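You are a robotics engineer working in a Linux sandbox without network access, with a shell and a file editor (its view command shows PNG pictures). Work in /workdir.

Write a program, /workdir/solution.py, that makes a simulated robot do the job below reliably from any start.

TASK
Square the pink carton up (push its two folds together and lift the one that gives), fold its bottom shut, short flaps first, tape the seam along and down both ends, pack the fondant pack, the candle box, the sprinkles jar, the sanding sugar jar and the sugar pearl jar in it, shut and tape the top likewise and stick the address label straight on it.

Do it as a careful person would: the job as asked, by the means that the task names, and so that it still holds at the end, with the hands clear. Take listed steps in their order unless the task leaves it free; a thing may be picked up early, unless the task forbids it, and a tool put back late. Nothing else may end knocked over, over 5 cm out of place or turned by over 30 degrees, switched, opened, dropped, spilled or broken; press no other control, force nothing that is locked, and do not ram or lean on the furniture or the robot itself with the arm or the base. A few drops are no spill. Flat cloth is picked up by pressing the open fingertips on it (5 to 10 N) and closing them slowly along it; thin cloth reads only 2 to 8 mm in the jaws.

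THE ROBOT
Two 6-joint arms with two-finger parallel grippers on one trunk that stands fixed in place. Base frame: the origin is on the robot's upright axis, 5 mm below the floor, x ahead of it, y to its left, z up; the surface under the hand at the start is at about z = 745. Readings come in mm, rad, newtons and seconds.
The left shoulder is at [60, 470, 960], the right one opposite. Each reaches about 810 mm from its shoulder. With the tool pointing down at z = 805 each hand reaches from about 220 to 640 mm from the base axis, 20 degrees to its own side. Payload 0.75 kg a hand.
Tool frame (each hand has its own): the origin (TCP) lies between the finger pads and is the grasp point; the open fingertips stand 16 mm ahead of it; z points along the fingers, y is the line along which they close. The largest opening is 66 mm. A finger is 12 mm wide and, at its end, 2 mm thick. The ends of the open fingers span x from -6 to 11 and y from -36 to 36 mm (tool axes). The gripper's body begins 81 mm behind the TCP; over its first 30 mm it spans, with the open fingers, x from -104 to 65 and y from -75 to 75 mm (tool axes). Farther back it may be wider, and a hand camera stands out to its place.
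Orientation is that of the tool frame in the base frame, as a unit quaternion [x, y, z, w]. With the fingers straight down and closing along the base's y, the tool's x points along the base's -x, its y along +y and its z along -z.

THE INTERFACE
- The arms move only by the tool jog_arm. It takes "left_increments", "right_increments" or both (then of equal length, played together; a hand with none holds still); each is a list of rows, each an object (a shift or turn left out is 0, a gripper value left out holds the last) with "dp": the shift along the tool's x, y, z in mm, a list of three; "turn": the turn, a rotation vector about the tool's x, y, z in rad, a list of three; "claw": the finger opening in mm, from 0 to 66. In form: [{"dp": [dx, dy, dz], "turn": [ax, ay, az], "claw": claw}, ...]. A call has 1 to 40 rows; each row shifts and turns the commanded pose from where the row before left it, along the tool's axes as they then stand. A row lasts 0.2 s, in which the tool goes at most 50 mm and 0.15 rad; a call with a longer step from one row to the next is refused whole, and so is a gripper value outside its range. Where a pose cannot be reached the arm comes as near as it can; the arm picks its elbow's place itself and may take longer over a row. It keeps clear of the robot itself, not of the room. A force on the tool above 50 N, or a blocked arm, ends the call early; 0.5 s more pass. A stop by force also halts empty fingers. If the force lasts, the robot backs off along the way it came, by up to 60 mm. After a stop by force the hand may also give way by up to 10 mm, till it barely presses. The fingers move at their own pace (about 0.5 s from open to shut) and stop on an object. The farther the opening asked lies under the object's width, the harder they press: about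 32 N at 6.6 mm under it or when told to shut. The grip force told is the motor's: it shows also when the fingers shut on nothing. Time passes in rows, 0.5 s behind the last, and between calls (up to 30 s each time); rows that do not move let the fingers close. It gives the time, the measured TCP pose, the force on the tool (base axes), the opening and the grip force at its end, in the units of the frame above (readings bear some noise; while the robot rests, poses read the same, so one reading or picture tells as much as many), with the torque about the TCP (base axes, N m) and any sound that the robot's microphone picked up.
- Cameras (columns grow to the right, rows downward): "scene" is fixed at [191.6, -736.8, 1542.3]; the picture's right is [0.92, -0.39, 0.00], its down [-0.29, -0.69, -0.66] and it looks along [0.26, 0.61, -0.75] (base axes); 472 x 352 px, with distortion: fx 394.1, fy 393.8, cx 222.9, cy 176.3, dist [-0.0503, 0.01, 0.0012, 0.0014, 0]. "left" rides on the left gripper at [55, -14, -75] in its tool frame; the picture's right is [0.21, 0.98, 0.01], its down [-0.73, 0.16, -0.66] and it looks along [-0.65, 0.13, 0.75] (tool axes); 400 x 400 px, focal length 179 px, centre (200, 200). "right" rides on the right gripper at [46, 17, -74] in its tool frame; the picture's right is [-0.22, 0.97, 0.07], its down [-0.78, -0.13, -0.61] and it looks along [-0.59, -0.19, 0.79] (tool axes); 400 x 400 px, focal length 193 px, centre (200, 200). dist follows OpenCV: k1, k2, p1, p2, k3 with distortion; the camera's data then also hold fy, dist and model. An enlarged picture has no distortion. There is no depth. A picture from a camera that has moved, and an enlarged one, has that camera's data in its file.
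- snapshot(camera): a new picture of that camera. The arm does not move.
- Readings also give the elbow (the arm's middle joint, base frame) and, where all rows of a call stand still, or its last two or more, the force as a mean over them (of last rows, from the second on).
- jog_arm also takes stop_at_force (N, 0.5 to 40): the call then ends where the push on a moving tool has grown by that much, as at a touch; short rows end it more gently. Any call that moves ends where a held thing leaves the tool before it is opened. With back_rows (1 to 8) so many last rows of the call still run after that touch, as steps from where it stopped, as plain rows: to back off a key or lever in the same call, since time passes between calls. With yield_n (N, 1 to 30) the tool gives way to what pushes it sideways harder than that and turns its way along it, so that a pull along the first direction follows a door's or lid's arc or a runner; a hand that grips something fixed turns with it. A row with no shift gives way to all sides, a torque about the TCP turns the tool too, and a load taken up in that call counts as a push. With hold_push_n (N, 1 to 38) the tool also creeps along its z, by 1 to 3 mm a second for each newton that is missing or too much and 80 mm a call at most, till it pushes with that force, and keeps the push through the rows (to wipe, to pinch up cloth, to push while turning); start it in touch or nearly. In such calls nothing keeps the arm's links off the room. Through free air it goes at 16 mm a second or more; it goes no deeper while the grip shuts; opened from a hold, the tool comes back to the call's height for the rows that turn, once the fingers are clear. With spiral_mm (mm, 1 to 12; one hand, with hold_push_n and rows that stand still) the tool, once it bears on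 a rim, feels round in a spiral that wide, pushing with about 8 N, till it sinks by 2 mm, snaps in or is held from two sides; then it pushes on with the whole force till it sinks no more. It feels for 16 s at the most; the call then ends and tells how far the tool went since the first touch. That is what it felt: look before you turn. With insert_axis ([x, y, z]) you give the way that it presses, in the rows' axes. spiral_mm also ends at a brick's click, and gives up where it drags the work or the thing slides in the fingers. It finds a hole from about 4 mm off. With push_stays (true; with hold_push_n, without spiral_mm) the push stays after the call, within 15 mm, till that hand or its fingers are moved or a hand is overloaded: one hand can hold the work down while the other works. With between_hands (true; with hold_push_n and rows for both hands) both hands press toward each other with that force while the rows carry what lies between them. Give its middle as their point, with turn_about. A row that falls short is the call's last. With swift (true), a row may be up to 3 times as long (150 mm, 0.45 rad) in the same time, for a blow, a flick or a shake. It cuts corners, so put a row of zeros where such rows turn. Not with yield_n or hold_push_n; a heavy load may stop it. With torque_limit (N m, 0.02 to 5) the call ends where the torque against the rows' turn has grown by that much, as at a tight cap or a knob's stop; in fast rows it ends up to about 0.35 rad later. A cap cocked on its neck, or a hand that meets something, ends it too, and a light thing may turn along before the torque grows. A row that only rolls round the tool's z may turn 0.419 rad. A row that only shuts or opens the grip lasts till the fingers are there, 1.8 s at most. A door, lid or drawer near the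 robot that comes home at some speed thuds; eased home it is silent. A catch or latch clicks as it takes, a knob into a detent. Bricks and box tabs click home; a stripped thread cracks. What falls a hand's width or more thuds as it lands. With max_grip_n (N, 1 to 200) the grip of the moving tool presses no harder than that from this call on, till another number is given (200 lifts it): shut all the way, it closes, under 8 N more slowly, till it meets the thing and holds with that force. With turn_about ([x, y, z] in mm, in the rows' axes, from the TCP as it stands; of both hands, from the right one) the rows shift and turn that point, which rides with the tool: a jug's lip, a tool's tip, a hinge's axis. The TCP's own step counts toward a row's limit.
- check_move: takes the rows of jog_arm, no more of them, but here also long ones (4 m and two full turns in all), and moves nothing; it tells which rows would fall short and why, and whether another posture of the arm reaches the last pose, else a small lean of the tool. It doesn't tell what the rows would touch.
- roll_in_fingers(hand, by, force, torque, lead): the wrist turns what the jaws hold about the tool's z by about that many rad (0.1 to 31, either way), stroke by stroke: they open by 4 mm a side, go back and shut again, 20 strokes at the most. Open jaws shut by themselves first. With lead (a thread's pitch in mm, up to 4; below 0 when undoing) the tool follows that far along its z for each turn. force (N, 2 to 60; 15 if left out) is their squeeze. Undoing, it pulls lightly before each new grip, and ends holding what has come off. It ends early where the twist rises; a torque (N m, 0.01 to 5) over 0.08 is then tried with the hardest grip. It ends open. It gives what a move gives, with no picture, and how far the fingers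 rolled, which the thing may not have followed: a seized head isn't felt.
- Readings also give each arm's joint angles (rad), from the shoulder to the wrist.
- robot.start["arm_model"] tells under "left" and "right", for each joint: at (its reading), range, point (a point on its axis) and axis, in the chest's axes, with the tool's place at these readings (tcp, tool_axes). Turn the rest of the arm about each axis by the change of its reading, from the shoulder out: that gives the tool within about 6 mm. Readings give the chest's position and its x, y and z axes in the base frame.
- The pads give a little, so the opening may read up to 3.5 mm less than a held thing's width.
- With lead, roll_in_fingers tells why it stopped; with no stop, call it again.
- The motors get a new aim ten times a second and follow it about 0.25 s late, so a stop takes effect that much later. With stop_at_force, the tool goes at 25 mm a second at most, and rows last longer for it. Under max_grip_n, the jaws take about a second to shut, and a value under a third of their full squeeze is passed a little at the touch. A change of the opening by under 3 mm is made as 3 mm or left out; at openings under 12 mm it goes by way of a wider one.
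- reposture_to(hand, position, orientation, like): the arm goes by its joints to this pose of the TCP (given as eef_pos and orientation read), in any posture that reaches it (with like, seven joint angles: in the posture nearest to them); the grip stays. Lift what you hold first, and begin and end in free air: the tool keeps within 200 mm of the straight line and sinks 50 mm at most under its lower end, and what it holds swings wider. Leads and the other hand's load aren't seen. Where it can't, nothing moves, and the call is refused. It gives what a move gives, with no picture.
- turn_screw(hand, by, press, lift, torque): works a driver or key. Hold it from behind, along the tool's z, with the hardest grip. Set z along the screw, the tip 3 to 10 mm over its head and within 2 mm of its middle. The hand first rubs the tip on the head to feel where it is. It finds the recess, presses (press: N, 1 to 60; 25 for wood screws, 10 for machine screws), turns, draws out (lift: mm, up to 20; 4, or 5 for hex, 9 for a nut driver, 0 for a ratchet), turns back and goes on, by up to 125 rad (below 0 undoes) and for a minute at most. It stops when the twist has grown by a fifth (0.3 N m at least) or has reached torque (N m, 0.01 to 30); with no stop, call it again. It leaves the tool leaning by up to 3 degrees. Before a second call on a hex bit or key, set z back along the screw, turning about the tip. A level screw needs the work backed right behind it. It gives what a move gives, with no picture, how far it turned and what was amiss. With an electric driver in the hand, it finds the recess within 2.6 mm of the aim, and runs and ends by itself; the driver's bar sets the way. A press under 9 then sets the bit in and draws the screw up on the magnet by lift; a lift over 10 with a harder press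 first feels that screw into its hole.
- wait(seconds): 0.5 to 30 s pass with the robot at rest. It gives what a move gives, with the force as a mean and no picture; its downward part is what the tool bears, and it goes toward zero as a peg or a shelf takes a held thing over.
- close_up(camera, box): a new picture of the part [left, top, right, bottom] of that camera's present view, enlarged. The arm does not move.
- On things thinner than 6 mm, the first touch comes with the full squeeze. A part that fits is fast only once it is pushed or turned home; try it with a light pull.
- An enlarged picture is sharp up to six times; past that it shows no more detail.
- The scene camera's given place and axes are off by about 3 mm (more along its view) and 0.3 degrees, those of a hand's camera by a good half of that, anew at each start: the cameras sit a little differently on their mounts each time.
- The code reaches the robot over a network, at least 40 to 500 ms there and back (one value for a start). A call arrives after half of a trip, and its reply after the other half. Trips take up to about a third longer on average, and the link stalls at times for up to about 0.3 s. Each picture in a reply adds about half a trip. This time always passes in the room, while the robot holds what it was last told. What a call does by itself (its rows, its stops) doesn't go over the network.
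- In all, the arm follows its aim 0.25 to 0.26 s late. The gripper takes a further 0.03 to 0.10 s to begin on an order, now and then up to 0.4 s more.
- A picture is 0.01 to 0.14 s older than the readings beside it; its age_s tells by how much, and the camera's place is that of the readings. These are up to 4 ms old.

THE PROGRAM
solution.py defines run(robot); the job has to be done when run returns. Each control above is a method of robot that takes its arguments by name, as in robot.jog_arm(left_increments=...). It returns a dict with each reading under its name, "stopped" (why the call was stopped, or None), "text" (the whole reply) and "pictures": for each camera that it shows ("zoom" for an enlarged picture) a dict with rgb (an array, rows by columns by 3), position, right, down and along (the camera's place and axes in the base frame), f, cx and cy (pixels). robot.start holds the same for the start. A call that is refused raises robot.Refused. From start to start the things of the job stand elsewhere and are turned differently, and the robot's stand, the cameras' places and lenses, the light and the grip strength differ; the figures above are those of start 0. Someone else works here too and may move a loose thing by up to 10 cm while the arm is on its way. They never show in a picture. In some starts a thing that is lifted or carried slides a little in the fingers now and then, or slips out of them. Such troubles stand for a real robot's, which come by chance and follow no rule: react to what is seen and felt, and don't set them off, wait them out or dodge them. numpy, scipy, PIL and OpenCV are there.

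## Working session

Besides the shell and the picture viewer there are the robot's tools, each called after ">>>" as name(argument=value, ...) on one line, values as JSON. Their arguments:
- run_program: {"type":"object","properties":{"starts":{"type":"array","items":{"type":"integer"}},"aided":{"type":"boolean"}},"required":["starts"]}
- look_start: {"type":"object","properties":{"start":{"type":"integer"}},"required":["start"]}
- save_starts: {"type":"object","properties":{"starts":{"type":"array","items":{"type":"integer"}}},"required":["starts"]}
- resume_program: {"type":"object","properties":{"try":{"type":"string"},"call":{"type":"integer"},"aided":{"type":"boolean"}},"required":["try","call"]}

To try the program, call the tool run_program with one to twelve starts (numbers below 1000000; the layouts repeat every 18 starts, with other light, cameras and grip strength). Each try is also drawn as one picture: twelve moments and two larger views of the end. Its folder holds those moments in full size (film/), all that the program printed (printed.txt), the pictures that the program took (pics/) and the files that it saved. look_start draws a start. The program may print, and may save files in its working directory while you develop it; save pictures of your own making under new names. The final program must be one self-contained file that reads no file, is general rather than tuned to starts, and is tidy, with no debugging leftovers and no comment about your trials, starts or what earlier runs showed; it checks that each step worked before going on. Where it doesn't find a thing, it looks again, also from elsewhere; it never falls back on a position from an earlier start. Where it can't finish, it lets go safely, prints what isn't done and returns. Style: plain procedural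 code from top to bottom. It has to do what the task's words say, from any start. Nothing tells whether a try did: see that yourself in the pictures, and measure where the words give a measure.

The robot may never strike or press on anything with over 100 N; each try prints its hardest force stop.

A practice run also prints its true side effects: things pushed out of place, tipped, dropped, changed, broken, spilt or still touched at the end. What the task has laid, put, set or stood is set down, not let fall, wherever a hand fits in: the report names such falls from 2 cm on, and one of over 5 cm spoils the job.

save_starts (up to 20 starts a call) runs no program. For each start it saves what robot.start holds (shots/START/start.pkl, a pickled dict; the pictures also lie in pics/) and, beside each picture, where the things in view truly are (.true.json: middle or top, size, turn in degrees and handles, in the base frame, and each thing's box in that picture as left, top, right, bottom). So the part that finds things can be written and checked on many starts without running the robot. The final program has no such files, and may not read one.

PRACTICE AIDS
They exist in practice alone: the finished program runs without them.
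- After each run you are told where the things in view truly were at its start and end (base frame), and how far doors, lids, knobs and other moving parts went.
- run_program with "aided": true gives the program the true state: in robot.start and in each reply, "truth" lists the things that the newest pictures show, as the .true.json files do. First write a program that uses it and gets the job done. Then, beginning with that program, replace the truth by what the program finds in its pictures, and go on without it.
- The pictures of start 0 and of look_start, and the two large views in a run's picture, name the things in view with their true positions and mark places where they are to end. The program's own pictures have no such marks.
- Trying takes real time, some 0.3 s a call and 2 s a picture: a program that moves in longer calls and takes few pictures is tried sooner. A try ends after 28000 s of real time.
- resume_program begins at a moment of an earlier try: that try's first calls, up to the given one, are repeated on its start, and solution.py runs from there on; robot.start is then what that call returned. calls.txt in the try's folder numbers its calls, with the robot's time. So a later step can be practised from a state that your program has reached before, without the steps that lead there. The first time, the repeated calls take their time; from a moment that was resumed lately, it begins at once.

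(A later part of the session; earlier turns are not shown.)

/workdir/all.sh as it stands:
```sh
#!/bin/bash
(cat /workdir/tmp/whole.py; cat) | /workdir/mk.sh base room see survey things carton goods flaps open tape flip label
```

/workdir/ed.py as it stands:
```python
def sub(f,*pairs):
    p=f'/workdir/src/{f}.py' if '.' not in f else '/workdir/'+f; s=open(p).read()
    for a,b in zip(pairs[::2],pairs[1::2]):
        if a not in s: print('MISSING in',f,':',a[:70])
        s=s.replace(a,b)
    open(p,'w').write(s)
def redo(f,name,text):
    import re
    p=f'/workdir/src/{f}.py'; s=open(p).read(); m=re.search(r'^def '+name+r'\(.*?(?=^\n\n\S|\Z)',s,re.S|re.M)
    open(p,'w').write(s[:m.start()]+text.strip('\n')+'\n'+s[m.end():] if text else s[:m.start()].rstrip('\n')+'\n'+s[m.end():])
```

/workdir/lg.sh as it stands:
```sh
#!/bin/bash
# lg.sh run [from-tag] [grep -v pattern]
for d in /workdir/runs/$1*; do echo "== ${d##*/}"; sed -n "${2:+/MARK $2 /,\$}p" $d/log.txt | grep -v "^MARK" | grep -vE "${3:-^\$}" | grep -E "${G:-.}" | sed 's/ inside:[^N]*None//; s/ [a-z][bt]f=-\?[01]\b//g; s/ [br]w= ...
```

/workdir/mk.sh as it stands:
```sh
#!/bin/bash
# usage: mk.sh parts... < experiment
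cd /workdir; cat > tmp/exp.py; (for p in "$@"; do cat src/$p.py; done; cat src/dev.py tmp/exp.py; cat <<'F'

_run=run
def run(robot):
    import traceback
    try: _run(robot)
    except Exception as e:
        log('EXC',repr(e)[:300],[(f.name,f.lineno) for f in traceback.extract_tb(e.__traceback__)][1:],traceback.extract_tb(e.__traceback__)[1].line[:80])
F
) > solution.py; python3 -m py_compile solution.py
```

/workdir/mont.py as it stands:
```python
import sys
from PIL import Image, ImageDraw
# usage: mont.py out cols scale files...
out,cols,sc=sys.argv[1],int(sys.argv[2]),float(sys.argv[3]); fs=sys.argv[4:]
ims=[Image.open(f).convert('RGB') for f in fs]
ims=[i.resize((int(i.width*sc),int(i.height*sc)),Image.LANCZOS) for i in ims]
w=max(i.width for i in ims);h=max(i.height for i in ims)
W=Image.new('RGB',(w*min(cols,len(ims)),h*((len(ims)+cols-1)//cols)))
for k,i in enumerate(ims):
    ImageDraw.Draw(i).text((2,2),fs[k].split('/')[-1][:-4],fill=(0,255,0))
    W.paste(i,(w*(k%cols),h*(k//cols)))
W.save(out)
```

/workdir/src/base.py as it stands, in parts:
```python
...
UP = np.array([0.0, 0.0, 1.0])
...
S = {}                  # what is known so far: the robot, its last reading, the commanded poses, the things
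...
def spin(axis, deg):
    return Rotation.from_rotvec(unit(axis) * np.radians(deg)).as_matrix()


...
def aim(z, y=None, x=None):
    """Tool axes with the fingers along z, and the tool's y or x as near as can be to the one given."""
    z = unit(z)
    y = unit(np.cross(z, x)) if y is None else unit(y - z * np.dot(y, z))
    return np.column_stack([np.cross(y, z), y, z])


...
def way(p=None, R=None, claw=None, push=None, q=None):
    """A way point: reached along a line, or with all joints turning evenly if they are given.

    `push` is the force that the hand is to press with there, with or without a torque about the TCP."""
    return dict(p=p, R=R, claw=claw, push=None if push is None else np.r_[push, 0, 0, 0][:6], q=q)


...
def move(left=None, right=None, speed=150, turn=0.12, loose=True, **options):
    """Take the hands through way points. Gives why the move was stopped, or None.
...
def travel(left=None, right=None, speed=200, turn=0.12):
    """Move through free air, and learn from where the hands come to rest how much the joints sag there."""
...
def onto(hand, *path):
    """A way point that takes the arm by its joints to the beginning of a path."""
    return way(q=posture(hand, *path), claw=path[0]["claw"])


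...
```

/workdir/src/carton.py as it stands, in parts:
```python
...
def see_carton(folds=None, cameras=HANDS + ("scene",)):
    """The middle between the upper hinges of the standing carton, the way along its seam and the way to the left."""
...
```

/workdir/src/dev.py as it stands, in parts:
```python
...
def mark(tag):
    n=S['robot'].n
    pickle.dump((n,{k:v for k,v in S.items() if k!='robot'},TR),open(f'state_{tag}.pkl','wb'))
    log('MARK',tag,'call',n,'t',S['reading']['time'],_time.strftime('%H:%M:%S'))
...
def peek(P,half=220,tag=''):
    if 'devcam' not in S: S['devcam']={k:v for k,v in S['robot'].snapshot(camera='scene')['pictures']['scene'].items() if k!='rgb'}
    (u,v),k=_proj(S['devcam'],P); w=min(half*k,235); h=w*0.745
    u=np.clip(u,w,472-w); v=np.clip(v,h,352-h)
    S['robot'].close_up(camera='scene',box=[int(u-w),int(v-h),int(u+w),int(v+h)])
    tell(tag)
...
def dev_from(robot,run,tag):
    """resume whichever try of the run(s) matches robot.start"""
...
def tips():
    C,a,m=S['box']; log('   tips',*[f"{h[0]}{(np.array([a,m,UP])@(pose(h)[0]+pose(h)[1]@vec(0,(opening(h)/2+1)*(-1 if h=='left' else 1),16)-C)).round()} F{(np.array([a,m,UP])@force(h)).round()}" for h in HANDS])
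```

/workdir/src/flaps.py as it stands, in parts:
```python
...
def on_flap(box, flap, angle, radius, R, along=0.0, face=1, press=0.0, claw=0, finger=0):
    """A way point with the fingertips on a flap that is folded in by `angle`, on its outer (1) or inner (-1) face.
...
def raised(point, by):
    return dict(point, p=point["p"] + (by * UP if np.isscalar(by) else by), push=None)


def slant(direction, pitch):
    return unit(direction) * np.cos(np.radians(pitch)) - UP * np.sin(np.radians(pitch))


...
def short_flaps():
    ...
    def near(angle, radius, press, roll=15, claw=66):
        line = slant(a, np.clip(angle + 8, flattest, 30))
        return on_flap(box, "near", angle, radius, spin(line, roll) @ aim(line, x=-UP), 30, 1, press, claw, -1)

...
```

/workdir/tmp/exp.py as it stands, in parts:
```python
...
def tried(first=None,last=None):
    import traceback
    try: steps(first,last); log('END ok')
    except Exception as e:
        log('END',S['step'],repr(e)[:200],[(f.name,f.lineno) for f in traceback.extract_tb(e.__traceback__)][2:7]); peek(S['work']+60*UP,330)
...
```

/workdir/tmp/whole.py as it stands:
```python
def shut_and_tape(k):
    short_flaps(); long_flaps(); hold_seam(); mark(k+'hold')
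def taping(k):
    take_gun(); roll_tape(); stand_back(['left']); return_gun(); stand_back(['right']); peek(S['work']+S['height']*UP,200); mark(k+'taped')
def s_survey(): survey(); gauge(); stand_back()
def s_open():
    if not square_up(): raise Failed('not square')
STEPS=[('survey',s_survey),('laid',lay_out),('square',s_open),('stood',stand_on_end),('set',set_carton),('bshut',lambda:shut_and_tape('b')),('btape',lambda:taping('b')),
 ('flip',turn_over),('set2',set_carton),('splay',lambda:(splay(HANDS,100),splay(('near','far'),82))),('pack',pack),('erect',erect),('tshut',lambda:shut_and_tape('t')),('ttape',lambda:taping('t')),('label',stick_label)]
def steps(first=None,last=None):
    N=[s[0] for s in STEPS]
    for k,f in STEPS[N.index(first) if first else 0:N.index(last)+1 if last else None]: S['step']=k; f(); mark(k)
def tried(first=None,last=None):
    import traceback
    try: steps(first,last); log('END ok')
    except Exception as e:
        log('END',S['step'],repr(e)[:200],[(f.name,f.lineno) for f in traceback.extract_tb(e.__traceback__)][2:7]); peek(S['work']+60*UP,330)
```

>>> resume_program(try="075_start6", call=91, aided=true)

```text
start 6: the program ran to its end; ended at 188 s after 16 calls; force stops 1, the hardest at 50 N; side effects: order carton back bottom is still touched; order carton right bottom is still touched; order carton left bottom is still touched; picture: runs/078_start6/film.png
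truly, at the start (base frame, mm): pink carton middle [432.0, -75.0, 740.0], turned -91.0 degrees; fondant pack middle [306.0, 216.0, 754.0], turned 5.0 degrees; pink carton inside top [387.0, -74.0, 817.0], turned -91.0 degrees; candle box middle [445.0, 245.0, 751.0], turned 86.0 degrees; sprinkles jar middle [333.0, 128.0, 772.0], turned -109.0 degrees; sanding sugar jar middle [458.0, 92.0, 772.0], turned 113.0 degrees; sugar pearl jar middle [368.0, 320.0, 772.0], turned 46.0 degrees; address label middle [582.0, 206.0, 813.0], turned -80.0 degrees; pink carton left bottom flap middle [348.0, -38.0, 747.0], turned to 0.0 degrees (shut 90.0, open 0.0); pink carton front bottom flap middle [343.0, -73.0, 740.0], turned to 0.0 degrees (shut 90.0, open 0.0); pink carton back bottom flap middle [339.0, -223.0, 749.0], turned to 0.0 degrees (shut 90.0, open 0.0); pink carton left wall middle [433.0, -40.0, 747.0], turned to 2.0 degrees (shut 90.0, open 0.0); pink carton back wall middle [428.0, -225.0, 749.0], turned to 178.0 degrees (shut 90.0, open 0.0); pink carton left top flap middle [518.0, -42.0, 747.0], turned to 0.0 degrees (shut 90.0, open 0.0); pink carton front top flap middle [521.0, -78.0, 740.0], turned to 0.0 degrees (shut 90.0, open 0.0); label feeder middle [608.0, 210.0, 776.0], turned -80.0 degrees
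truly, at the end (base frame, mm): pink carton middle [355.0, -239.0, 865.0], turned -27.0 degrees; fondant pack middle [306.0, 216.0, 754.0], turned 5.0 degrees; pink carton inside top [375.0, -190.0, 936.0], turned -27.0 degrees; candle box middle [445.0, 245.0, 751.0], turned 86.0 degrees; sprinkles jar middle [333.0, 128.0, 772.0], turned -109.0 degrees; sanding sugar jar middle [458.0, 92.0, 772.0], turned 113.0 degrees; sugar pearl jar middle [368.0, 320.0, 772.0], turned 46.0 degrees; address label middle [582.0, 206.0, 813.0], turned -80.0 degrees; pink carton right bottom flap middle [488.0, -271.0, 978.0], turned to -3.4 degrees (shut 90.0, open 0.0); pink carton back bottom flap middle [444.0, -157.0, 1010.0], turned to -24.7 degrees (shut 90.0, open 0.0); pink carton left bottom flap middle [301.0, -179.0, 962.0], turned to 28.1 degrees (shut 90.0, open 0.0); pink carton right wall middle [505.0, -241.0, 901.0], turned to 70.2 degrees (shut 90.0, open 0.0); pink carton back wall middle [457.0, -141.0, 926.0], turned to 109.8 degrees (shut 90.0, open 0.0); pink carton left wall middle [306.0, -139.0, 890.0], turned to 70.2 degrees (shut 90.0, open 0.0); pink carton front bottom flap middle [330.0, -279.0, 939.0], turned to -19.9 degrees (shut 90.0, open 0.0); pink carton back top flap middle [477.0, -112.0, 844.0], turned to 0.1 degrees (shut 90.0, open 0.0)
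truly, parts that move: pink carton left bottom flap turns from 90 (shut) to 0 (open) degrees: 0 at the start, -0.1 to 42.2 on the way, 28.1 at the end; pink carton front bottom flap turns from 90 (shut) to 0 (open) degrees: 0 at the start, -41.7 to 0.1 on the way, -19.9 at the end; pink carton back bottom flap turns from 90 (shut) to 0 (open) degrees: 0 at the start, -24.7 to 0.5 on the way, -24.7 at the end; pink carton left wall turns from 90 (shut) to 0 (open) degrees: 2 at the start, 2 to 87.4 on the way, 70.2 at the end; pink carton back wall turns from 90 (shut) to 0 (open) degrees: 178 at the start, 92.6 to 178 on the way, 109.8 at the end; pink carton left top flap turns from 90 (shut) to 0 (open) degrees: 0 at the start, -0.1 to 0 on the way, -0.1 at the end; pink carton front top flap turns from 90 (shut) to 0 (open) degrees: 0 at the start, 0 to 1.2 on the way, 1.2 at the end; pink carton right bottom flap turns from 90 (shut) to 0 (open) degrees: 0 at the start, -3.4 to 14.2 on the way, -3.4 at the end
```

```bash
cd /workdir && ./lg.sh 078
```

```text
== 078_start6
[94] carton [420 -165 -17 89 -2 -1 4 2] err [0.5 0.3 -1.5] 87 in 0.73 out 0.02 [71 44 90]
[94] TRUE lw=87 carton:[402 -239 865] y-15 t90
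 tips l[-93 23 52] F[-12 13 0] r[99 30 47] F[1 -7 -4]
[97] TRUE lbf=23 rbf=12 lw=82 carton:[393 -246 865] y-12 t90
 tips l[-82 16 46] F[-12 9 8] r[88 33 41] F[1 -6 4]
[99] TRUE bbf=-5 fbf=-6 lbf=17 rbf=14 lw=62 carton:[367 -256 865] y-1 t90
 tips l[-71 9 28] F[-3 -2 26] r[77 25 -12] F[4 4 15]
[101] TRUE bbf=-10 fbf=-14 lbf=20 rbf=2 lw=40 carton:[326 -227 865] y3 t90
 tips l[-71 9 27] F[-2 -3 24] r[71 -12 -13] F[1 1 16]
[103] TRUE bbf=-11 fbf=-15 lbf=20 rbf=-2 lw=39 carton:[327 -226 865] y4 t90
 [104] stopped in row 13 (left hand): the arm was blocked; the commanded pose is now the measured one
 tips l[-33 49 30] F[-2 3 3] r[80 -25 -19] F[1 -2 2]
[105] TRUE bbf=-8 fbf=-41 lbf=42 rbf=8 lw=42 carton:[341 -172 859] y-24 t81
 [106] stopped in row 13 (right hand): the force on the tool passed its limit at 50 N (the readings are from after the stop); the commanded pose is now the measured one
END bshut Failed('a hand was stopped on its way: stopped in row 13 (right hand): the force on the tool passed its limit at 50 N (the readings are from after the stop); the commande
[107] TRUE bbf=-25 fbf=-20 lbf=28 rbf=-3 lw=70 carton:[355 -239 865] y-27 t66
fork=105 
```

```bash
cd /workdir && python3 - <<'E'
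from ed import *
sub('flaps','line = slant(a, np.clip(angle + 8, flattest, 30))','line = slant(spin(UP, np.interp(angle, (60, 100), (-25, 0))) @ a, np.clip(angle + 3, flattest, 30))')
E
./all.sh <<'E'
def run(robot):
    dev_from(robot,'075_start','set'); tried('bshut','bshut')
E
```

```text
(no output)
```

>>> resume_program(try="075_start6", call=91, aided=true)

```text
start 6: the program ran to its end; ended at 209 s after 27 calls; force stops 1, the hardest at 50 N; side effects: order carton left bottom is still touched; order carton back bottom is still touched; picture: runs/079_start6/film.png
truly, at the start (base frame, mm): pink carton middle [432.0, -75.0, 740.0], turned -91.0 degrees; fondant pack middle [306.0, 216.0, 754.0], turned 5.0 degrees; pink carton inside top [387.0, -74.0, 817.0], turned -91.0 degrees; candle box middle [445.0, 245.0, 751.0], turned 86.0 degrees; sprinkles jar middle [333.0, 128.0, 772.0], turned -109.0 degrees; sanding sugar jar middle [458.0, 92.0, 772.0], turned 113.0 degrees; sugar pearl jar middle [368.0, 320.0, 772.0], turned 46.0 degrees; address label middle [582.0, 206.0, 813.0], turned -80.0 degrees; pink carton left bottom flap middle [348.0, -38.0, 747.0], turned to 0.0 degrees (shut 90.0, open 0.0); pink carton front bottom flap middle [343.0, -73.0, 740.0], turned to 0.0 degrees (shut 90.0, open 0.0); pink carton back bottom flap middle [339.0, -223.0, 749.0], turned to 0.0 degrees (shut 90.0, open 0.0); pink carton left wall middle [433.0, -40.0, 747.0], turned to 2.0 degrees (shut 90.0, open 0.0); pink carton back wall middle [428.0, -225.0, 749.0], turned to 178.0 degrees (shut 90.0, open 0.0); pink carton left top flap middle [518.0, -42.0, 747.0], turned to 0.0 degrees (shut 90.0, open 0.0); pink carton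 front top flap middle [521.0, -78.0, 740.0], turned to 0.0 degrees (shut 90.0, open 0.0); label feeder middle [608.0, 210.0, 776.0], turned -80.0 degrees
truly, at the end (base frame, mm): pink carton middle [393.0, -328.0, 885.0], turned -20.0 degrees; fondant pack middle [306.0, 216.0, 754.0], turned 5.0 degrees; pink carton inside top [410.0, -253.0, 928.0], turned -20.0 degrees; candle box middle [445.0, 245.0, 751.0], turned 86.0 degrees; sprinkles jar middle [333.0, 128.0, 772.0], turned -109.0 degrees; sanding sugar jar middle [458.0, 92.0, 772.0], turned 113.0 degrees; sugar pearl jar middle [368.0, 320.0, 772.0], turned 46.0 degrees; address label middle [582.0, 206.0, 813.0], turned -80.0 degrees; pink carton back bottom flap middle [423.0, -157.0, 964.0], turned to -28.2 degrees (shut 90.0, open 0.0); pink carton back wall middle [434.0, -180.0, 882.0], turned to 85.7 degrees (shut 90.0, open 0.0); pink carton left bottom flap middle [326.0, -221.0, 933.0], turned to 55.2 degrees (shut 90.0, open 0.0); pink carton right bottom flap middle [472.0, -277.0, 963.0], turned to 61.2 degrees (shut 90.0, open 0.0); pink carton front bottom flap middle [375.0, -324.0, 971.0], turned to -3.2 degrees (shut 90.0, open 0.0); pink carton back top flap middle [455.0, -176.0, 797.0], turned to -17.2 degrees (shut 90.0, open 0.0); pink carton right wall middle [517.0, -290.0, 907.0], turned to 94.3 degrees (shut 90.0, open 0.0); pink carton left wall middle [310.0, -218.0, 859.0], turned to 94.3 degrees (shut 90.0, open 0.0)
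truly, parts that move: pink carton left bottom flap turns from 90 (shut) to 0 (open) degrees: 0 at the start, -0.1 to 55.2 on the way, 55.2 at the end; pink carton front bottom flap turns from 90 (shut) to 0 (open) degrees: 0 at the start, -3.2 to 2.1 on the way, -3.2 at the end; pink carton back bottom flap turns from 90 (shut) to 0 (open) degrees: 0 at the start, -40 to 0.5 on the way, -28.2 at the end; pink carton left wall turns from 90 (shut) to 0 (open) degrees: 2 at the start, 2 to 94.3 on the way, 94.3 at the end; pink carton back wall turns from 90 (shut) to 0 (open) degrees: 178 at the start, 85.7 to 178 on the way, 85.7 at the end; pink carton left top flap turns from 90 (shut) to 0 (open) degrees: 0 at the start, -0.1 to 0 on the way, -0.1 at the end; pink carton front top flap turns from 90 (shut) to 0 (open) degrees: 0 at the start, 0 to 1.2 on the way, 1.2 at the end; pink carton right bottom flap turns from 90 (shut) to 0 (open) degrees: 0 at the start, 0 to 109.2 on the way, 61.2 at the end
```

```bash
cd /workdir && ./lg.sh 079
```

```text
== 079_start6
[94] carton [420 -165 -17 89 -2 -1 4 2] err [0.5 0.3 -1.5] 87 in 0.73 out 0.02 [71 44 90]
[94] TRUE lw=87 carton:[402 -239 865] y-15 t90
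 tips l[-95 20 52] F[-13 10 1] r[99 29 51] F[-0 -9 -4]
[97] TRUE lbf=18 rbf=13 lw=84 carton:[396 -245 865] y-14 t90
 tips l[-83 17 38] F[-13 8 6] r[85 34 43] F[-0 -7 6]
[99] TRUE bbf=-11 fbf=-2 lbf=11 rbf=32 lw=69 carton:[389 -263 865] y-2 t90
 tips l[-66 16 22] F[-8 13 21] r[82 20 -14] F[6 4 13]
[101] TRUE bbf=-30 lbf=12 rbf=104 btf=-4 lw=87 carton:[449 -283 865] y1 t90
 tips l[-66 14 21] F[1 0 20] r[69 -14 -22] F[1 3 7]
[103] TRUE bbf=-29 lbf=13 rbf=107 btf=-4 lw=87 carton:[437 -292 865] y-3 t90
 [104] stopped in row 8 (left hand): the arm was blocked; the commanded pose is now the measured one
 tips l[-61 13 23] F[6 -11 1] r[75 -21 -23] F[1 0 0]
[105] TRUE bbf=-40 lbf=10 rbf=109 lw=87 carton:[437 -297 865] y-5 t89
[107] restate right [7 39 12 -12 -30 -4] [6 32 12 -28 -31 -1]
[108] TRUE bbf=-40 fbf=2 lbf=11 rbf=62 lw=86 carton:[438 -294 865] y-5 t89
 [109] stopped in row 14 (right hand): the force on the tool passed its limit at 50 N (the readings are from after the stop); the commanded pose is now the measured one
[109] | l p[394 -90 960] e[0 0 0] F[-1 5 0] w62.4 | r p[372 -174 996] e[0 0 0] F[2 2 2] w0.0
[110] TRUE bbf=-39 lbf=12 rbf=62 lw=85 carton:[465 -278 865] y-3 t90
[111] | l p[319 -71 987] e[1 -4 13] F[3 -16 -1] w65.9 | r p[371 -173 998] e[-1 0 3] F[0 1 2] w0.0
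[112] TRUE bbf=-20 lbf=8 rbf=62 lw=82 carton:[471 -265 866] y4 t90
[114] hold | l p[445 -149 975] e[0 0 0] F[3 4 33] w65.0 | r p[378 -184 993] e[0 0 0] F[0 -5 1] w0.0
[115] TRUE bbf=-14 lbf=20 rbf=61 btf=-3 lw=93 carton:[454 -301 868] y-12 t90
[117] restate right [-29 4 -9 -16 11 -12] [-5 0 -10 0 2 -6]
END ok
fork=105 right=110 out=112 bhold=118 bshut=118 
```

```bash
cd /workdir && python3 mont.py tmp/a.png 2 1 runs/079_start6/p0097.png runs/079_start6/p0099.png runs/078_start6/p0097.png runs/078_start6/p0099.png
```

```text
(no output)
```

View /workdir/tmp/a.png

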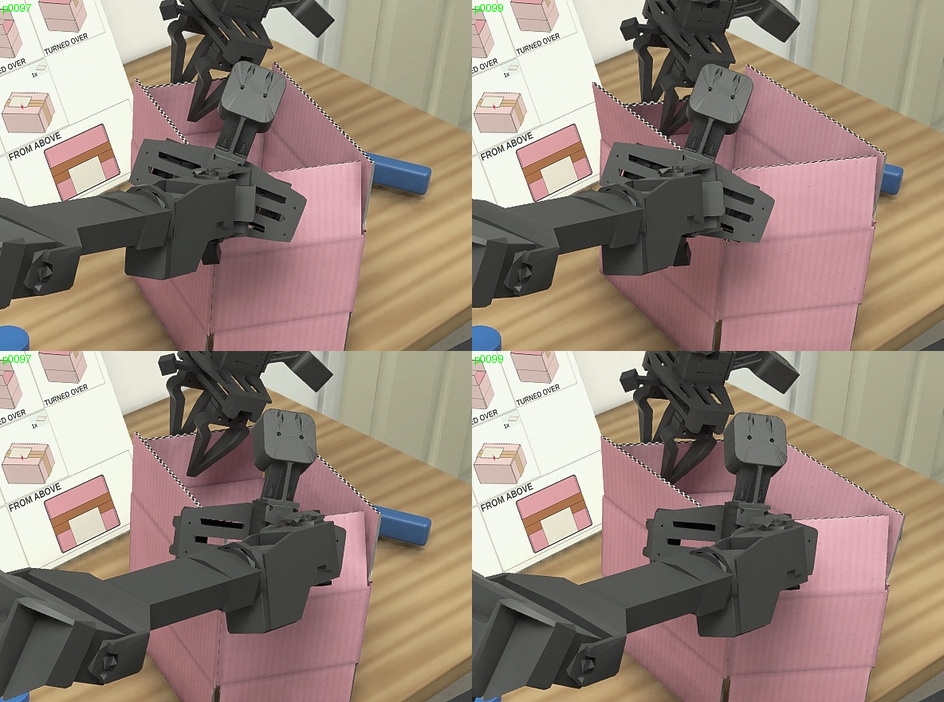

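```bash
cd /workdir && python3 - <<'E'
from ed import *
redo('flaps','short_flaps','''
def short_flaps():
    box = C, a, m = S["box"] = see_carton()
    start, line = min(S["standing"][4], S["standing"][6], 0) - 5, slant(a, 30)

    def near(angle, radius, press, along=-10, roll=90, claw=0):
        return on_flap(box, "near", angle, radius, spin(line, roll) @ aim(line, x=-UP), along, 1, press, claw, -1)

    def far(angle, radius, press):
        return on_flap(box, "far", angle, radius, aim(np.interp(angle, (-40, 50), (0.5, 0.15)) * m - UP, x=m), -10, 1, press, 50, 1)

    steps = ((start - 25, 65 - start / 2, 0), (start, 60, 0.5), (0, 60, 1), (25, 56, 2), (50, 52, 3), (75, 48, 5), (102, 48, 8))
    arcs = {"left": [near(*step) for step in steps], "right": [far(*step) for step in steps]}
    travel(**{hand: [onto(hand, raised(arc[0], 70), *arc), arc[0]] for hand, arc in arcs.items()})
    for i, j in ((1, 4), (4, 5), (5, 7)):
        move(**{hand: arc[i:j] for hand, arc in arcs.items()}, speed=60)
        tips(); peek(C, 240)
    travel(left=[near(90, 48, 0), near(30, 50, 0), near(-30, 60, 0), near(-30, 60, 0, 30, 15, 66), near(20, 50, 0, 30, 15, 66)], speed=120)
    tips(); peek(C, 240)
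    move(left=[near(angle, 48, press, 30, 15, 66) for angle, press in ((50, 0), (75, 3), (100, 8))], speed=60)
    tips(); peek(C, 240)
    move(left=[near(100, 47, 10, 30, 50, 66), near(100, 47, 10, 30, 80, 54), near(100, 47, 13, 30, 90, 42)], speed=40)
    tips(); peek(C, 240); mark('fork')
''')
E
./all.sh <<'E'
def run(robot):
    dev_from(robot,'075_start','set'); tried('bshut','bshut')
E
```

```text
(no output)
```

>>> resume_program(try="075_start6", call=91, aided=true)

```text
start 6: the program ran to its end; ended at 213 s after 27 calls; force stops 0; side effects: order carton back bottom is still touched; order carton left bottom is still touched; picture: runs/080_start6/film.png
truly, at the start (base frame, mm): pink carton middle [432.0, -75.0, 740.0], turned -91.0 degrees; fondant pack middle [306.0, 216.0, 754.0], turned 5.0 degrees; pink carton inside top [387.0, -74.0, 817.0], turned -91.0 degrees; candle box middle [445.0, 245.0, 751.0], turned 86.0 degrees; sprinkles jar middle [333.0, 128.0, 772.0], turned -109.0 degrees; sanding sugar jar middle [458.0, 92.0, 772.0], turned 113.0 degrees; sugar pearl jar middle [368.0, 320.0, 772.0], turned 46.0 degrees; address label middle [582.0, 206.0, 813.0], turned -80.0 degrees; pink carton left bottom flap middle [348.0, -38.0, 747.0], turned to 0.0 degrees (shut 90.0, open 0.0); pink carton front bottom flap middle [343.0, -73.0, 740.0], turned to 0.0 degrees (shut 90.0, open 0.0); pink carton back bottom flap middle [339.0, -223.0, 749.0], turned to 0.0 degrees (shut 90.0, open 0.0); pink carton left wall middle [433.0, -40.0, 747.0], turned to 2.0 degrees (shut 90.0, open 0.0); pink carton back wall middle [428.0, -225.0, 749.0], turned to 178.0 degrees (shut 90.0, open 0.0); pink carton left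 top flap middle [518.0, -42.0, 747.0], turned to 0.0 degrees (shut 90.0, open 0.0); pink carton front top flap middle [521.0, -78.0, 740.0], turned to 0.0 degrees (shut 90.0, open 0.0); label feeder middle [608.0, 210.0, 776.0], turned -80.0 degrees
truly, at the end (base frame, mm): pink carton middle [459.0, -278.0, 865.0], turned -1.0 degrees; fondant pack middle [306.0, 216.0, 754.0], turned 5.0 degrees; candle box middle [445.0, 245.0, 751.0], turned 86.0 degrees; sprinkles jar middle [333.0, 128.0, 772.0], turned -109.0 degrees; sanding sugar jar middle [458.0, 92.0, 772.0], turned 113.0 degrees; sugar pearl jar middle [368.0, 320.0, 772.0], turned 46.0 degrees; address label middle [582.0, 206.0, 813.0], turned -80.0 degrees; pink carton back bottom flap middle [464.0, -122.0, 953.0], turned to -3.9 degrees (shut 90.0, open 0.0); pink carton back wall middle [464.0, -124.0, 865.0], turned to 90.9 degrees (shut 90.0, open 0.0); pink carton right bottom flap middle [542.0, -202.0, 934.0], turned to 53.9 degrees (shut 90.0, open 0.0); pink carton left bottom flap middle [378.0, -200.0, 937.0], turned to 48.3 degrees (shut 90.0, open 0.0); pink carton front bottom flap middle [458.0, -278.0, 954.0], turned to -0.1 degrees (shut 90.0, open 0.0); pink carton right wall middle [573.0, -204.0, 865.0], turned to 89.1 degrees (shut 90.0, open 0.0); pink carton left wall middle [350.0, -199.0, 865.0], turned to 89.1 degrees (shut 90.0, open 0.0); pink carton back top flap middle [464.0, -129.0, 776.0], turned to 6.0 degrees (shut 90.0, open 0.0); pink carton right top flap middle [573.0, -204.0, 780.0], turned to 0.0 degrees (shut 90.0, open 0.0)
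truly, parts that move: pink carton left bottom flap turns from 90 (shut) to 0 (open) degrees: 0 at the start, -0.1 to 48.6 on the way, 48.3 at the end; pink carton front bottom flap turns from 90 (shut) to 0 (open) degrees: 0 at the start, -0.1 to 3.7 on the way, -0.1 at the end; pink carton back bottom flap turns from 90 (shut) to 0 (open) degrees: 0 at the start, -5.2 to 0.5 on the way, -3.9 at the end; pink carton left wall turns from 90 (shut) to 0 (open) degrees: 2 at the start, 2 to 90.4 on the way, 89.1 at the end; pink carton back wall turns from 90 (shut) to 0 (open) degrees: 178 at the start, 89.6 to 178 on the way, 90.9 at the end; pink carton left top flap turns from 90 (shut) to 0 (open) degrees: 0 at the start, -0.1 to 0 on the way, -0.1 at the end; pink carton front top flap turns from 90 (shut) to 0 (open) degrees: 0 at the start, 0 to 1.2 on the way, 0.1 at the end; pink carton right bottom flap turns from 90 (shut) to 0 (open) degrees: 0 at the start, 0 to 104.4 on the way, 53.9 at the end
```

```bash
cd /workdir && ./lg.sh 080
```

```text
== 080_start6
[94] carton [420 -165 -17 89 -2 -1 4 2] err [0.5 0.3 -1.5] 87 in 0.73 out 0.02 [72 44 90]
[94] TRUE lw=87 carton:[402 -239 865] y-15 t90
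 tips l[-97 -18 49] F[-15 20 -1] r[98 -13 49] F[14 7 2]
[97] TRUE lbf=16 rbf=17 lw=87 carton:[402 -242 865] y-16 t90
 tips l[-86 -20 31] F[-16 18 3] r[82 -14 31] F[6 0 5]
[99] TRUE bbf=-3 lbf=23 rbf=52 lw=85 carton:[411 -251 865] y-13 t90
 tips l[-79 -15 -37] F[2 -5 2] r[71 -18 -20] F[2 2 6]
[101] TRUE bbf=-2 lbf=8 rbf=104 lw=87 carton:[434 -257 865] y-15 t90
 tips l[-94 29 46] F[-8 13 -1] r[69 -19 -24] F[1 1 3]
[103] TRUE bbf=-2 lbf=8 rbf=54 lw=87 carton:[455 -263 865] y-14 t90
 tips l[-70 31 -31] F[2 -3 4] r[69 -19 -24] F[-0 -0 3]
[105] TRUE bbf=-2 lbf=8 rbf=54 lw=87 carton:[455 -263 865] y-14 t90
 tips l[-82 25 -45] F[-9 17 1] r[69 -19 -24] F[0 -0 4]
[107] TRUE lbf=8 rbf=54 lw=86 carton:[464 -292 865] y-4 t90
[109] TRUE lbf=8 rbf=54 lw=86 carton:[464 -292 865] y-4 t90
[110] | l p[346 -118 897] e[-17 -2 -36] F[-3 18 1] w42.0 | r p[358 -180 923] e[-3 -1 -7] F[-5 -5 12] w0.0
[111] TRUE lbf=9 rbf=54 lw=86 carton:[484 -276 865] y-3 t90
[112] | l p[286 -94 944] e[-1 -1 -4] F[2 -16 -3] w65.9 | r p[358 -180 922] e[-3 -1 -8] F[-4 -6 12] w0.0
[113] TRUE lbf=9 rbf=54 lw=86 carton:[484 -276 865] y-3 t90
[115] hold | l p[478 -126 957] e[0 0 0] F[8 5 27] w64.7 | r p[353 -175 921] e[0 0 0] F[-6 -2 14] w0.0
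[116] TRUE bbf=-5 fbf=4 lbf=49 rbf=54 lw=90 carton:[480 -269 865] y0 t90
END ok
fork=107 right=111 out=113 bhold=118 bshut=118 
```

```bash
cd /workdir && python3 - <<'E'
from ed import *
redo('flaps','short_flaps','''
def short_flaps():
    box = C, a, m = S["box"] = see_carton()
    line, (near_start, far_start) = slant(a, 30), np.minimum(S["standing"][[4, 6]], 0) - 5

    def near(angle, radius, press, along=30, roll=15, claw=66):
        return on_flap(box, "near", angle, radius, spin(line, roll) @ aim(line, x=-UP), along, 1, press, claw, -1)

    def far(angle, radius, press):
        return on_flap(box, "far", angle, radius, aim(np.interp(angle, (-40, 50), (0.5, 0.15)) * m - UP, x=m), -10, 1, press, 50, 1)

    def arc(start):
        return (start - 25, 65 - start / 2, 0), (start, 60, 0.5), (0, 60, 1), (25, 57, 2), (50, 54, 3), (75, 50, 5)

    back = [near(-40, 40, 0, -5, 90, 0), near(5, 25, 1, -5, 90, 0)]
    pull = [far(*step) for step in arc(far_start)] + [far(104, 46, 14)]
    travel(left=[onto("left", raised(back[0], 70), *back), back[0]], right=[onto("right", raised(pull[0], 70), *pull), pull[0]])
    for i, j in ((1, 4), (4, 5), (5, 7)):
        move(left=back[1], right=pull[i:j], speed=60)
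        tips(); peek(C, 240)
    push = [near(*step) for step in arc(near_start)] + [near(100, 48, 8)]
    travel(left=[back[0], near(-40, 60, 0, 10, 50, 30), push[0]], speed=120)
    for i, j in ((1, 4), (4, 5), (5, 7)):
        move(left=push[i:j], speed=60)
        tips(); peek(C, 240)
    move(left=[near(100, 47, 10, 30, 50, 66), near(100, 47, 10, 30, 80, 54), near(100, 47, 13, 30, 90, 42)], speed=40)
    tips(); peek(C, 240); mark('fork')
''')
E
./all.sh <<'E'
def run(robot):
    dev_from(robot,'075_start','set'); tried('bshut','bshut')
E
```

```text
(no output)
```

>>> resume_program(try="075_start6", call=91, aided=true)

```text
start 6: the program ran to its end; ended at 216 s after 31 calls; force stops 0; side effects: none; picture: runs/081_start6/film.png
truly, at the start (base frame, mm): pink carton middle [432.0, -75.0, 740.0], turned -91.0 degrees; fondant pack middle [306.0, 216.0, 754.0], turned 5.0 degrees; pink carton inside top [387.0, -74.0, 817.0], turned -91.0 degrees; candle box middle [445.0, 245.0, 751.0], turned 86.0 degrees; sprinkles jar middle [333.0, 128.0, 772.0], turned -109.0 degrees; sanding sugar jar middle [458.0, 92.0, 772.0], turned 113.0 degrees; sugar pearl jar middle [368.0, 320.0, 772.0], turned 46.0 degrees; address label middle [582.0, 206.0, 813.0], turned -80.0 degrees; pink carton left bottom flap middle [348.0, -38.0, 747.0], turned to 0.0 degrees (shut 90.0, open 0.0); pink carton front bottom flap middle [343.0, -73.0, 740.0], turned to 0.0 degrees (shut 90.0, open 0.0); pink carton back bottom flap middle [339.0, -223.0, 749.0], turned to 0.0 degrees (shut 90.0, open 0.0); pink carton left wall middle [433.0, -40.0, 747.0], turned to 2.0 degrees (shut 90.0, open 0.0); pink carton back wall middle [428.0, -225.0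, 749.0], turned to 178.0 degrees (shut 90.0, open 0.0); pink carton left top flap middle [518.0, -42.0, 747.0], turned to 0.0 degrees (shut 90.0, open 0.0); pink carton front top flap middle [521.0, -78.0, 740.0], turned to 0.0 degrees (shut 90.0, open 0.0); label feeder middle [608.0, 210.0, 776.0], turned -80.0 degrees
truly, at the end (base frame, mm): pink carton middle [370.0, -337.0, 865.0], turned -9.0 degrees; fondant pack middle [306.0, 216.0, 754.0], turned 5.0 degrees; candle box middle [445.0, 245.0, 751.0], turned 86.0 degrees; sprinkles jar middle [333.0, 128.0, 772.0], turned -109.0 degrees; sanding sugar jar middle [458.0, 92.0, 772.0], turned 113.0 degrees; sugar pearl jar middle [368.0, 320.0, 772.0], turned 46.0 degrees; address label middle [582.0, 206.0, 813.0], turned -80.0 degrees; pink carton back wall middle [390.0, -185.0, 865.0], turned to 88.3 degrees (shut 90.0, open 0.0); pink carton back bottom flap middle [389.0, -186.0, 954.0], turned to 1.5 degrees (shut 90.0, open 0.0); pink carton back top flap middle [390.0, -185.0, 776.0], turned to -0.1 degrees (shut 90.0, open 0.0); pink carton right wall middle [490.0, -279.0, 865.0], turned to 91.7 degrees (shut 90.0, open 0.0); pink carton right bottom flap middle [491.0, -279.0, 950.0], turned to -0.7 degrees (shut 90.0, open 0.0); pink carton left bottom flap middle [269.0, -243.0, 950.0], turned to 0.3 degrees (shut 90.0, open 0.0); pink carton front bottom flap middle [375.0, -306.0, 936.0], turned to 57.1 degrees (shut 90.0, open 0.0); pink carton left wall middle [269.0, -243.0, 865.0], turned to 91.7 degrees (shut 90.0, open 0.0); pink carton left top flap middle [269.0, -243.0, 780.0], turned to -0.1 degrees (shut 90.0, open 0.0)
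truly, parts that move: pink carton left bottom flap turns from 90 (shut) to 0 (open) degrees: 0 at the start, -1.5 to 4.2 on the way, 0.3 at the end; pink carton front bottom flap turns from 90 (shut) to 0 (open) degrees: 0 at the start, 0 to 97.8 on the way, 57.1 at the end; pink carton back bottom flap turns from 90 (shut) to 0 (open) degrees: 0 at the start, -0.8 to 1.6 on the way, 1.5 at the end; pink carton left wall turns from 90 (shut) to 0 (open) degrees: 2 at the start, 2 to 92.4 on the way, 91.7 at the end; pink carton back wall turns from 90 (shut) to 0 (open) degrees: 178 at the start, 87.6 to 178 on the way, 88.3 at the end; pink carton left top flap turns from 90 (shut) to 0 (open) degrees: 0 at the start, -0.1 to 0 on the way, -0.1 at the end; pink carton front top flap turns from 90 (shut) to 0 (open) degrees: 0 at the start, 0 to 1.2 on the way, 1.2 at the end; pink carton right bottom flap turns from 90 (shut) to 0 (open) degrees: 0 at the start, -0.7 to 10.6 on the way, -0.7 at the end
```

```bash
cd /workdir && ./lg.sh 081
```

```text
== 081_start6
[94] carton [420 -165 -17 89 -2 -1 4 2] err [0.5 0.3 -1.5] 87 in 0.73 out 0.02 [72 44 90]
[94] TRUE lw=87 carton:[402 -239 865] y-15 t90
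 tips l[-111 -5 22] F[-10 18 -0] r[93 -11 50] F[11 7 3]
[97] TRUE lbf=3 rbf=4 lw=65 carton:[381 -272 865] y6 t90
 tips l[-110 -5 22] F[-9 17 1] r[70 -8 29] F[2 0 4]
[99] TRUE rbf=4 lw=51 carton:[345 -258 865] y6 t90
 tips l[-107 -2 22] F[-8 18 -0] r[78 -17 -14] F[4 7 20]
[101] TRUE lw=50 carton:[342 -253 867] y4 t89
[103] restate left [-5 -32 -3 -7 2 8] [-5 -30 -8 -6 0 2]
 tips l[-80 37 50] F[-9 13 -2] r[79 -17 -14] F[4 6 20]
[105] TRUE carton:[342 -252 867] y4 t89
 tips l[-62 37 31] F[-8 13 0] r[79 -17 -14] F[4 6 20]
[107] TRUE carton:[342 -252 867] y3 t89
 tips l[-67 31 -30] F[1 -1 4] r[79 -17 -14] F[5 6 19]
[109] TRUE lw=50 carton:[342 -252 867] y3 t89
 tips l[-77 29 -42] F[-7 14 2] r[79 -17 -13] F[4 6 20]
[111] TRUE lw=49 carton:[342 -255 867] y5 t89
[113] TRUE fbf=5 lw=73 carton:[357 -286 865] y9 t90
[114] | l p[347 -118 899] e[-17 -2 -34] F[-4 11 2] w42.0 | r p[355 -189 900] e[-5 -10 -31] F[-5 -4 2] w0.0
[115] TRUE fbf=98 lbf=-2 lw=87 carton:[383 -292 865] y8 t90
[116] | l p[289 -92 945] e[2 0 -3] F[3 -17 -2] w65.9 | r p[355 -189 899] e[-5 -10 -31] F[-5 -3 2] w0.0
[117] TRUE fbf=98 lw=87 carton:[383 -293 865] y8 t90
[119] hold | l p[422 -147 884] e[-2 13 -45] F[2 -2 4] w65.9 | r p[357 -192 898] e[-4 -13 -32] F[-3 -4 4] w0.0
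[120] TRUE bbf=2 fbf=87 lw=92 carton:[372 -337 865] y-8 t90
END ok
fork=111 right=115 out=117 bhold=122 bshut=122 
```

```bash
cd /workdir && python3 - <<'E'
from ed import *
redo('flaps','short_flaps','''
def short_flaps():
    box = C, a, m = S["box"] = see_carton()
    start, line = min(S["standing"][4], S["standing"][6], 0) - 5, slant(a, 30)

    def far(angle, radius, press):
        return on_flap(box, "far", angle, radius, aim(np.interp(angle, (-40, 50), (0.5, 0.15)) * m - UP, x=m), -10, 1, press, 50, 1)

    def near(angle, radius, press, roll=15, claw=66):
        return on_flap(box, "near", angle, radius, spin(line, roll) @ aim(line, x=-UP), 30, 1, press, claw, -1)

    gather, R = ((start - 20, 65 - start / 2, 0), (start, 58, 0.5), (0, 55, 0.5)), aim(-0.8 * m - UP, x=-m)
    hold = [on_flap(box, "near", angle, radius, R, 15, 1, press, 50, 1) for angle, radius, press in gather] + [on_flap(box, "near", 3, 55, R, 15)]
    pull = [far(*step) for step in gather + ((25, 57, 2), (50, 54, 3), (75, 50, 5), (104, 46, 12))]
    travel(left=[onto("left", raised(hold[0], 50), *hold), hold[0]], right=[onto("right", raised(pull[0], 50), *pull), pull[0]])
    move(left=hold[1:] + [way()] * 3, right=pull[1:3], speed=60)
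    tips(); peek(C, 240)
    for i, j in ((3, 4), (4, 5), (5, 7)):
        move(right=pull[i:j], speed=60)
        tips(); peek(C, 240)
    push = [near(*step) for step in ((-25, 65, 0), (0, 60, 1), (25, 57, 2), (50, 54, 3), (75, 50, 5), (100, 48, 8))]
    travel(left=[way(claw=40), way(), raised(hold[-1], -60 * R[:, 2]), onto("left", raised(push[0], 60), *push), push[0]])
    for i, j in ((1, 3), (3, 4), (4, 7)):
        move(left=push[i:j], speed=60)
        tips(); peek(C, 240)
    move(left=[near(100, 47, 10, 50, 66), near(100, 47, 10, 80, 54), near(100, 47, 13, 90, 42)], speed=40)
    tips(); peek(C, 240); mark('fork')
''')
E
./all.sh <<'E'
def run(robot):
    dev_from(robot,'075_start','set'); tried('bshut','bshut')
E
```

```text
(no output)
```

>>> resume_program(try="075_start6", call=91, aided=true)

```text
start 6: the program ran to its end; ended at 220 s after 33 calls; force stops 0; side effects: order carton left bottom is still touched; order carton back bottom is still touched; picture: runs/082_start6/film.png
truly, at the start (base frame, mm): pink carton middle [432.0, -75.0, 740.0], turned -91.0 degrees; fondant pack middle [306.0, 216.0, 754.0], turned 5.0 degrees; pink carton inside top [387.0, -74.0, 817.0], turned -91.0 degrees; candle box middle [445.0, 245.0, 751.0], turned 86.0 degrees; sprinkles jar middle [333.0, 128.0, 772.0], turned -109.0 degrees; sanding sugar jar middle [458.0, 92.0, 772.0], turned 113.0 degrees; sugar pearl jar middle [368.0, 320.0, 772.0], turned 46.0 degrees; address label middle [582.0, 206.0, 813.0], turned -80.0 degrees; pink carton left bottom flap middle [348.0, -38.0, 747.0], turned to 0.0 degrees (shut 90.0, open 0.0); pink carton front bottom flap middle [343.0, -73.0, 740.0], turned to 0.0 degrees (shut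 90.0, open 0.0); pink carton back bottom flap middle [339.0, -223.0, 749.0], turned to 0.0 degrees (shut 90.0, open 0.0); pink carton left wall middle [433.0, -40.0, 747.0], turned to 2.0 degrees (shut 90.0, open 0.0); pink carton back wall middle [428.0, -225.0, 749.0], turned to 178.0 degrees (shut 90.0, open 0.0); pink carton left top flap middle [518.0, -42.0, 747.0], turned to 0.0 degrees (shut 90.0, open 0.0); pink carton front top flap middle [521.0, -78.0, 740.0], turned to 0.0 degrees (shut 90.0, open 0.0); label feeder middle [608.0, 210.0, 776.0], turned -80.0 degrees
truly, at the end (base frame, mm): pink carton middle [415.0, -262.0, 866.0], turned -45.0 degrees; fondant pack middle [306.0, 216.0, 754.0], turned 5.0 degrees; candle box middle [445.0, 245.0, 751.0], turned 86.0 degrees; sprinkles jar middle [333.0, 128.0, 772.0], turned -109.0 degrees; sanding sugar jar middle [458.0, 92.0, 772.0], turned 113.0 degrees; sugar pearl jar middle [368.0, 320.0, 772.0], turned 46.0 degrees; address label middle [582.0, 206.0, 813.0], turned -80.0 degrees; pink carton left bottom flap middle [411.0, -147.0, 940.0], turned to 37.6 degrees (shut 90.0, open 0.0); pink carton back bottom flap middle [533.0, -156.0, 950.0], turned to -4.0 degrees (shut 90.0, open 0.0); pink carton front bottom flap middle [417.0, -259.0, 954.0], turned to 0.8 degrees (shut 90.0, open 0.0); pink carton left wall middle [394.0, -131.0, 863.0], turned to 86.8 degrees (shut 90.0, open 0.0); pink carton back wall middle [530.0, -160.0, 861.0], turned to 93.2 degrees (shut 90.0, open 0.0); pink carton right bottom flap middle [527.0, -261.0, 919.0], turned to 77.7 degrees (shut 90.0, open 0.0); pink carton right wall middle [551.0, -290.0, 864.0], turned to 86.8 degrees (shut 90.0, open 0.0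); pink carton left top flap middle [393.0, -133.0, 778.0], turned to 0.8 degrees (shut 90.0, open 0.0); pink carton back top flap middle [539.0, -152.0, 775.0], turned to -21.7 degrees (shut 90.0, open 0.0)
truly, parts that move: pink carton left bottom flap turns from 90 (shut) to 0 (open) degrees: 0 at the start, -0.6 to 37.6 on the way, 37.6 at the end; pink carton front bottom flap turns from 90 (shut) to 0 (open) degrees: 0 at the start, 0 to 0.8 on the way, 0.8 at the end; pink carton back bottom flap turns from 90 (shut) to 0 (open) degrees: 0 at the start, -6.2 to 0.5 on the way, -4 at the end; pink carton left wall turns from 90 (shut) to 0 (open) degrees: 2 at the start, 2 to 92.3 on the way, 86.8 at the end; pink carton back wall turns from 90 (shut) to 0 (open) degrees: 178 at the start, 87.7 to 178 on the way, 93.2 at the end; pink carton left top flap turns from 90 (shut) to 0 (open) degrees: 0 at the start, -0.1 to 0.8 on the way, 0.8 at the end; pink carton front top flap turns from 90 (shut) to 0 (open) degrees: 0 at the start, 0 to 1.2 on the way, 0.7 at the end; pink carton right bottom flap turns from 90 (shut) to 0 (open) degrees: 0 at the start, 0 to 132.8 on the way, 77.7 at the end
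```

```bash
cd /workdir && ./lg.sh 082
```

```text
== 082_start6
[94] carton [420 -165 -17 89 -2 -1 4 2] err [0.5 0.3 -1.5] 87 in 0.73 out 0.02 [71 44 90]
[94] TRUE lw=87 carton:[402 -239 865] y-15 t90
 tips l[-110 14 55] F[17 -14 3] r[115 -10 47] F[10 9 1]
[97] TRUE lw=86 carton:[402 -238 865] y-14 t90
 tips l[-119 7 55] F[14 -14 3] r[93 -11 46] F[11 9 0]
[99] TRUE rbf=8 lw=83 carton:[389 -238 865] y-12 t90
 tips l[-120 6 55] F[14 -14 3] r[79 -10 39] F[4 -1 10]
[101] TRUE rbf=24 lw=82 carton:[386 -238 865] y-12 t90
 tips l[-115 10 55] F[14 -13 3] r[76 -17 -22] F[1 2 9]
[103] TRUE rbf=131 lw=87 carton:[396 -241 865] y-15 t90
 tips l[-83 35 50] F[-8 13 -1] r[75 -20 -29] F[-1 1 4]
[106] TRUE lbf=3 rbf=118 lw=87 carton:[412 -230 865] y-29 t90
 tips l[-65 35 31] F[-9 13 -0] r[74 -21 -30] F[1 1 4]
[108] TRUE lbf=3 rbf=112 lw=87 carton:[426 -237 865] y-32 t90
 tips l[-71 31 -31] F[3 -3 4] r[74 -21 -30] F[0 -0 4]
[110] TRUE rbf=106 lw=87 carton:[432 -241 865] y-31 t90
 tips l[-82 25 -42] F[-9 16 1] r[74 -21 -31] F[-1 -0 3]
[112] TRUE rbf=88 lw=87 carton:[446 -253 865] y-29 t90
[114] TRUE lw=87 carton:[447 -254 865] y-29 t90
[115] | l p[347 -117 900] e[-17 -1 -33] F[-3 16 1] w42.0 | r p[355 -180 913] e[-6 -1 -17] F[-4 -6 0] w0.0
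[116] TRUE rbf=78 lw=88 carton:[448 -228 865] y-37 t90
[117] | l p[286 -94 945] e[-1 -1 -3] F[1 -16 -2] w65.9 | r p[355 -181 913] e[-6 -1 -17] F[-6 -6 0] w0.0
[118] TRUE rbf=78 lw=88 carton:[454 -233 865] y-36 t90
[120] hold | l p[472 -132 984] e[0 0 0] F[4 5 45] w64.5 | r p[354 -181 912] e[0 0 0] F[-7 -6 2] w0.0
[121] TRUE bbf=-6 lbf=32 rbf=78 lw=86 carton:[459 -247 865] y-38 t90
[123] restate right [-15 -11 -4 -14 23 -4] [-8 -10 -3 7 4 -3]
END ok
fork=112 right=116 out=118 bhold=124 bshut=124 
```

```bash
cd /workdir && ./lg.sh 075_start0 set | head -18; ./lg.sh 075_start3 set | head -16; python3 mont.py tmp/a.png 2 1 $(for n in 128 130 132 136; do echo runs/075_start0/p0$n.png; done)
```

```text
== 075_start0
[124] carton [416 -161 -16 87 -0 6 3 -5] err [1.6 3.6 -0.9] 87 in 0.64 out 0.03 [60 47 50]
[124] TRUE lw=87 carton:[394 -234 871] y-15 t90
[126] restate right [3 -33 -6 2 1 2] [3 -33 -9 1 5 1]
[126] | l p[281 -56 985] e[0 0 -1] F[0 -2 4] w65.6 | r p[570 -164 970] e[0 0 0] F[13 4 0] w0.0
[127] TRUE lw=87 carton:[394 -234 871] y-15 t90
[128] | l p[359 -83 934] e[-4 -3 2] F[-2 4 14] w65.3 | r p[485 -134 927] e[-3 2 -5] F[0 1 7] w0.0
[129] TRUE lbf=105 rbf=101 lw=88 carton:[397 -237 871] y-15 t90
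[130] | l p[359 -84 934] e[-4 -4 2] F[-1 4 14] w65.3 | r p[472 -190 930] e[-1 0 -3] F[1 1 6] w0.0
[131] TRUE lbf=105 rbf=97 lw=88 carton:[397 -237 871] y-16 t90
[132] | l p[362 -113 943] e[4 0 0] F[0 7 15] w39.8 | r p[472 -192 928] e[-1 -2 -5] F[0 1 6] w0.0
[133] TRUE bbf=58 lbf=97 rbf=100 lw=90 carton:[396 -238 871] y-17 t90
[135] TRUE bbf=58 lbf=97 rbf=87 btf=2 lw=90 carton:[396 -240 871] y-17 t90
[136] | l p[361 -114 943] e[3 0 0] F[0 7 16] w39.8 | r p[359 -181 935] e[3 -4 -3] F[-6 -10 14] w0.0
[137] TRUE bbf=58 fbf=90 lbf=97 rbf=90 lw=90 carton:[395 -239 871] y-18 t90
[138] | l p[290 -88 956] e[8 3 -2] F[3 -15 -2] w66.0 | r p[359 -177 936] e[2 -1 -3] F[-2 -4 12] w0.0
[139] TRUE bbf=32 fbf=90 lbf=90 rbf=90 lw=90 carton:[396 -235 871] y-16 t90
[141] hold | l p[422 -153 943] e[2 3 6] F[6 -11 25] w64.9 | r p[359 -178 935] e[2 -2 -3] F[-3 -6 13] w0.0
== 075_start3
[185] carton [419 -166 -17 84 -1 6 3 0] err [-0.2 5.2 -1.3] 82 in 0.75 out 0.02 [64 64 55]
[185] TRUE lw=82 carton:[389 -242 862] y-16 t90
[186] | l p[286 -58 978] e[0 0 0] F[0 -1 3] w66.0 | r p[572 -176 969] e[0 0 0] F[0 0 2] w0.0
[187] TRUE lw=82 carton:[389 -242 862] y-16 t90
[188] | l p[367 -85 922] e[0 -1 0] F[0 -1 11] w65.6 | r p[498 -148 921] e[6 -6 0] F[4 2 16] w0.0
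[189] TRUE bbf=-2 lbf=104 rbf=99 btf=2 lw=88 carton:[395 -246 862] y-15 t90
[190] | l p[366 -86 921] e[-1 -1 0] F[2 -4 11] w65.7 | r p[477 -198 913] e[2 -2 -8] F[1 0 6] w0.0
[191] TRUE bbf=-2 lbf=104 rbf=108 lw=88 carton:[395 -247 862] y-15 t90
 [192] stopped in row 13 (left hand): the held thing left the tool; the commanded pose is now the measured one
[193] | l p[379 -111 932] e[16 7 0] F[8 -9 13] w42.7 | r p[476 -201 911] e[1 -4 -10] F[0 0 1] w0.0
[194] TRUE bbf=41 lbf=96 rbf=107 lw=92 carton:[393 -254 862] y-23 t90
 [195] stopped in row 5 (left hand): the held thing left the tool; the commanded pose is now the measured one
[197] TRUE bbf=39 lbf=97 rbf=83 btf=-3 lw=92 carton:[369 -263 863] y-30 t90
 [198] stopped in row 13 (right hand): the force on the tool passed its limit at 50 N (the readings are from after the stop); the commanded pose is now the measured one
[198] | l p[412 -83 931] e[0 0 0] F[-1 4 2] w42.1 | r p[380 -216 927] e[0 0 0] F[6 2 -1] w0.0Traceback (most recent call last):
  File "/workdir/mont.py", line 5, in <module>
    ims=[Image.open(f).convert('RGB') for f in fs]
         ~~~~~~~~~~^^^
    fp = builtins.open(filename, "rb")
FileNotFoundError: [Errno 2] No such file or directory: 'runs/075_start0/p0128.png'
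```

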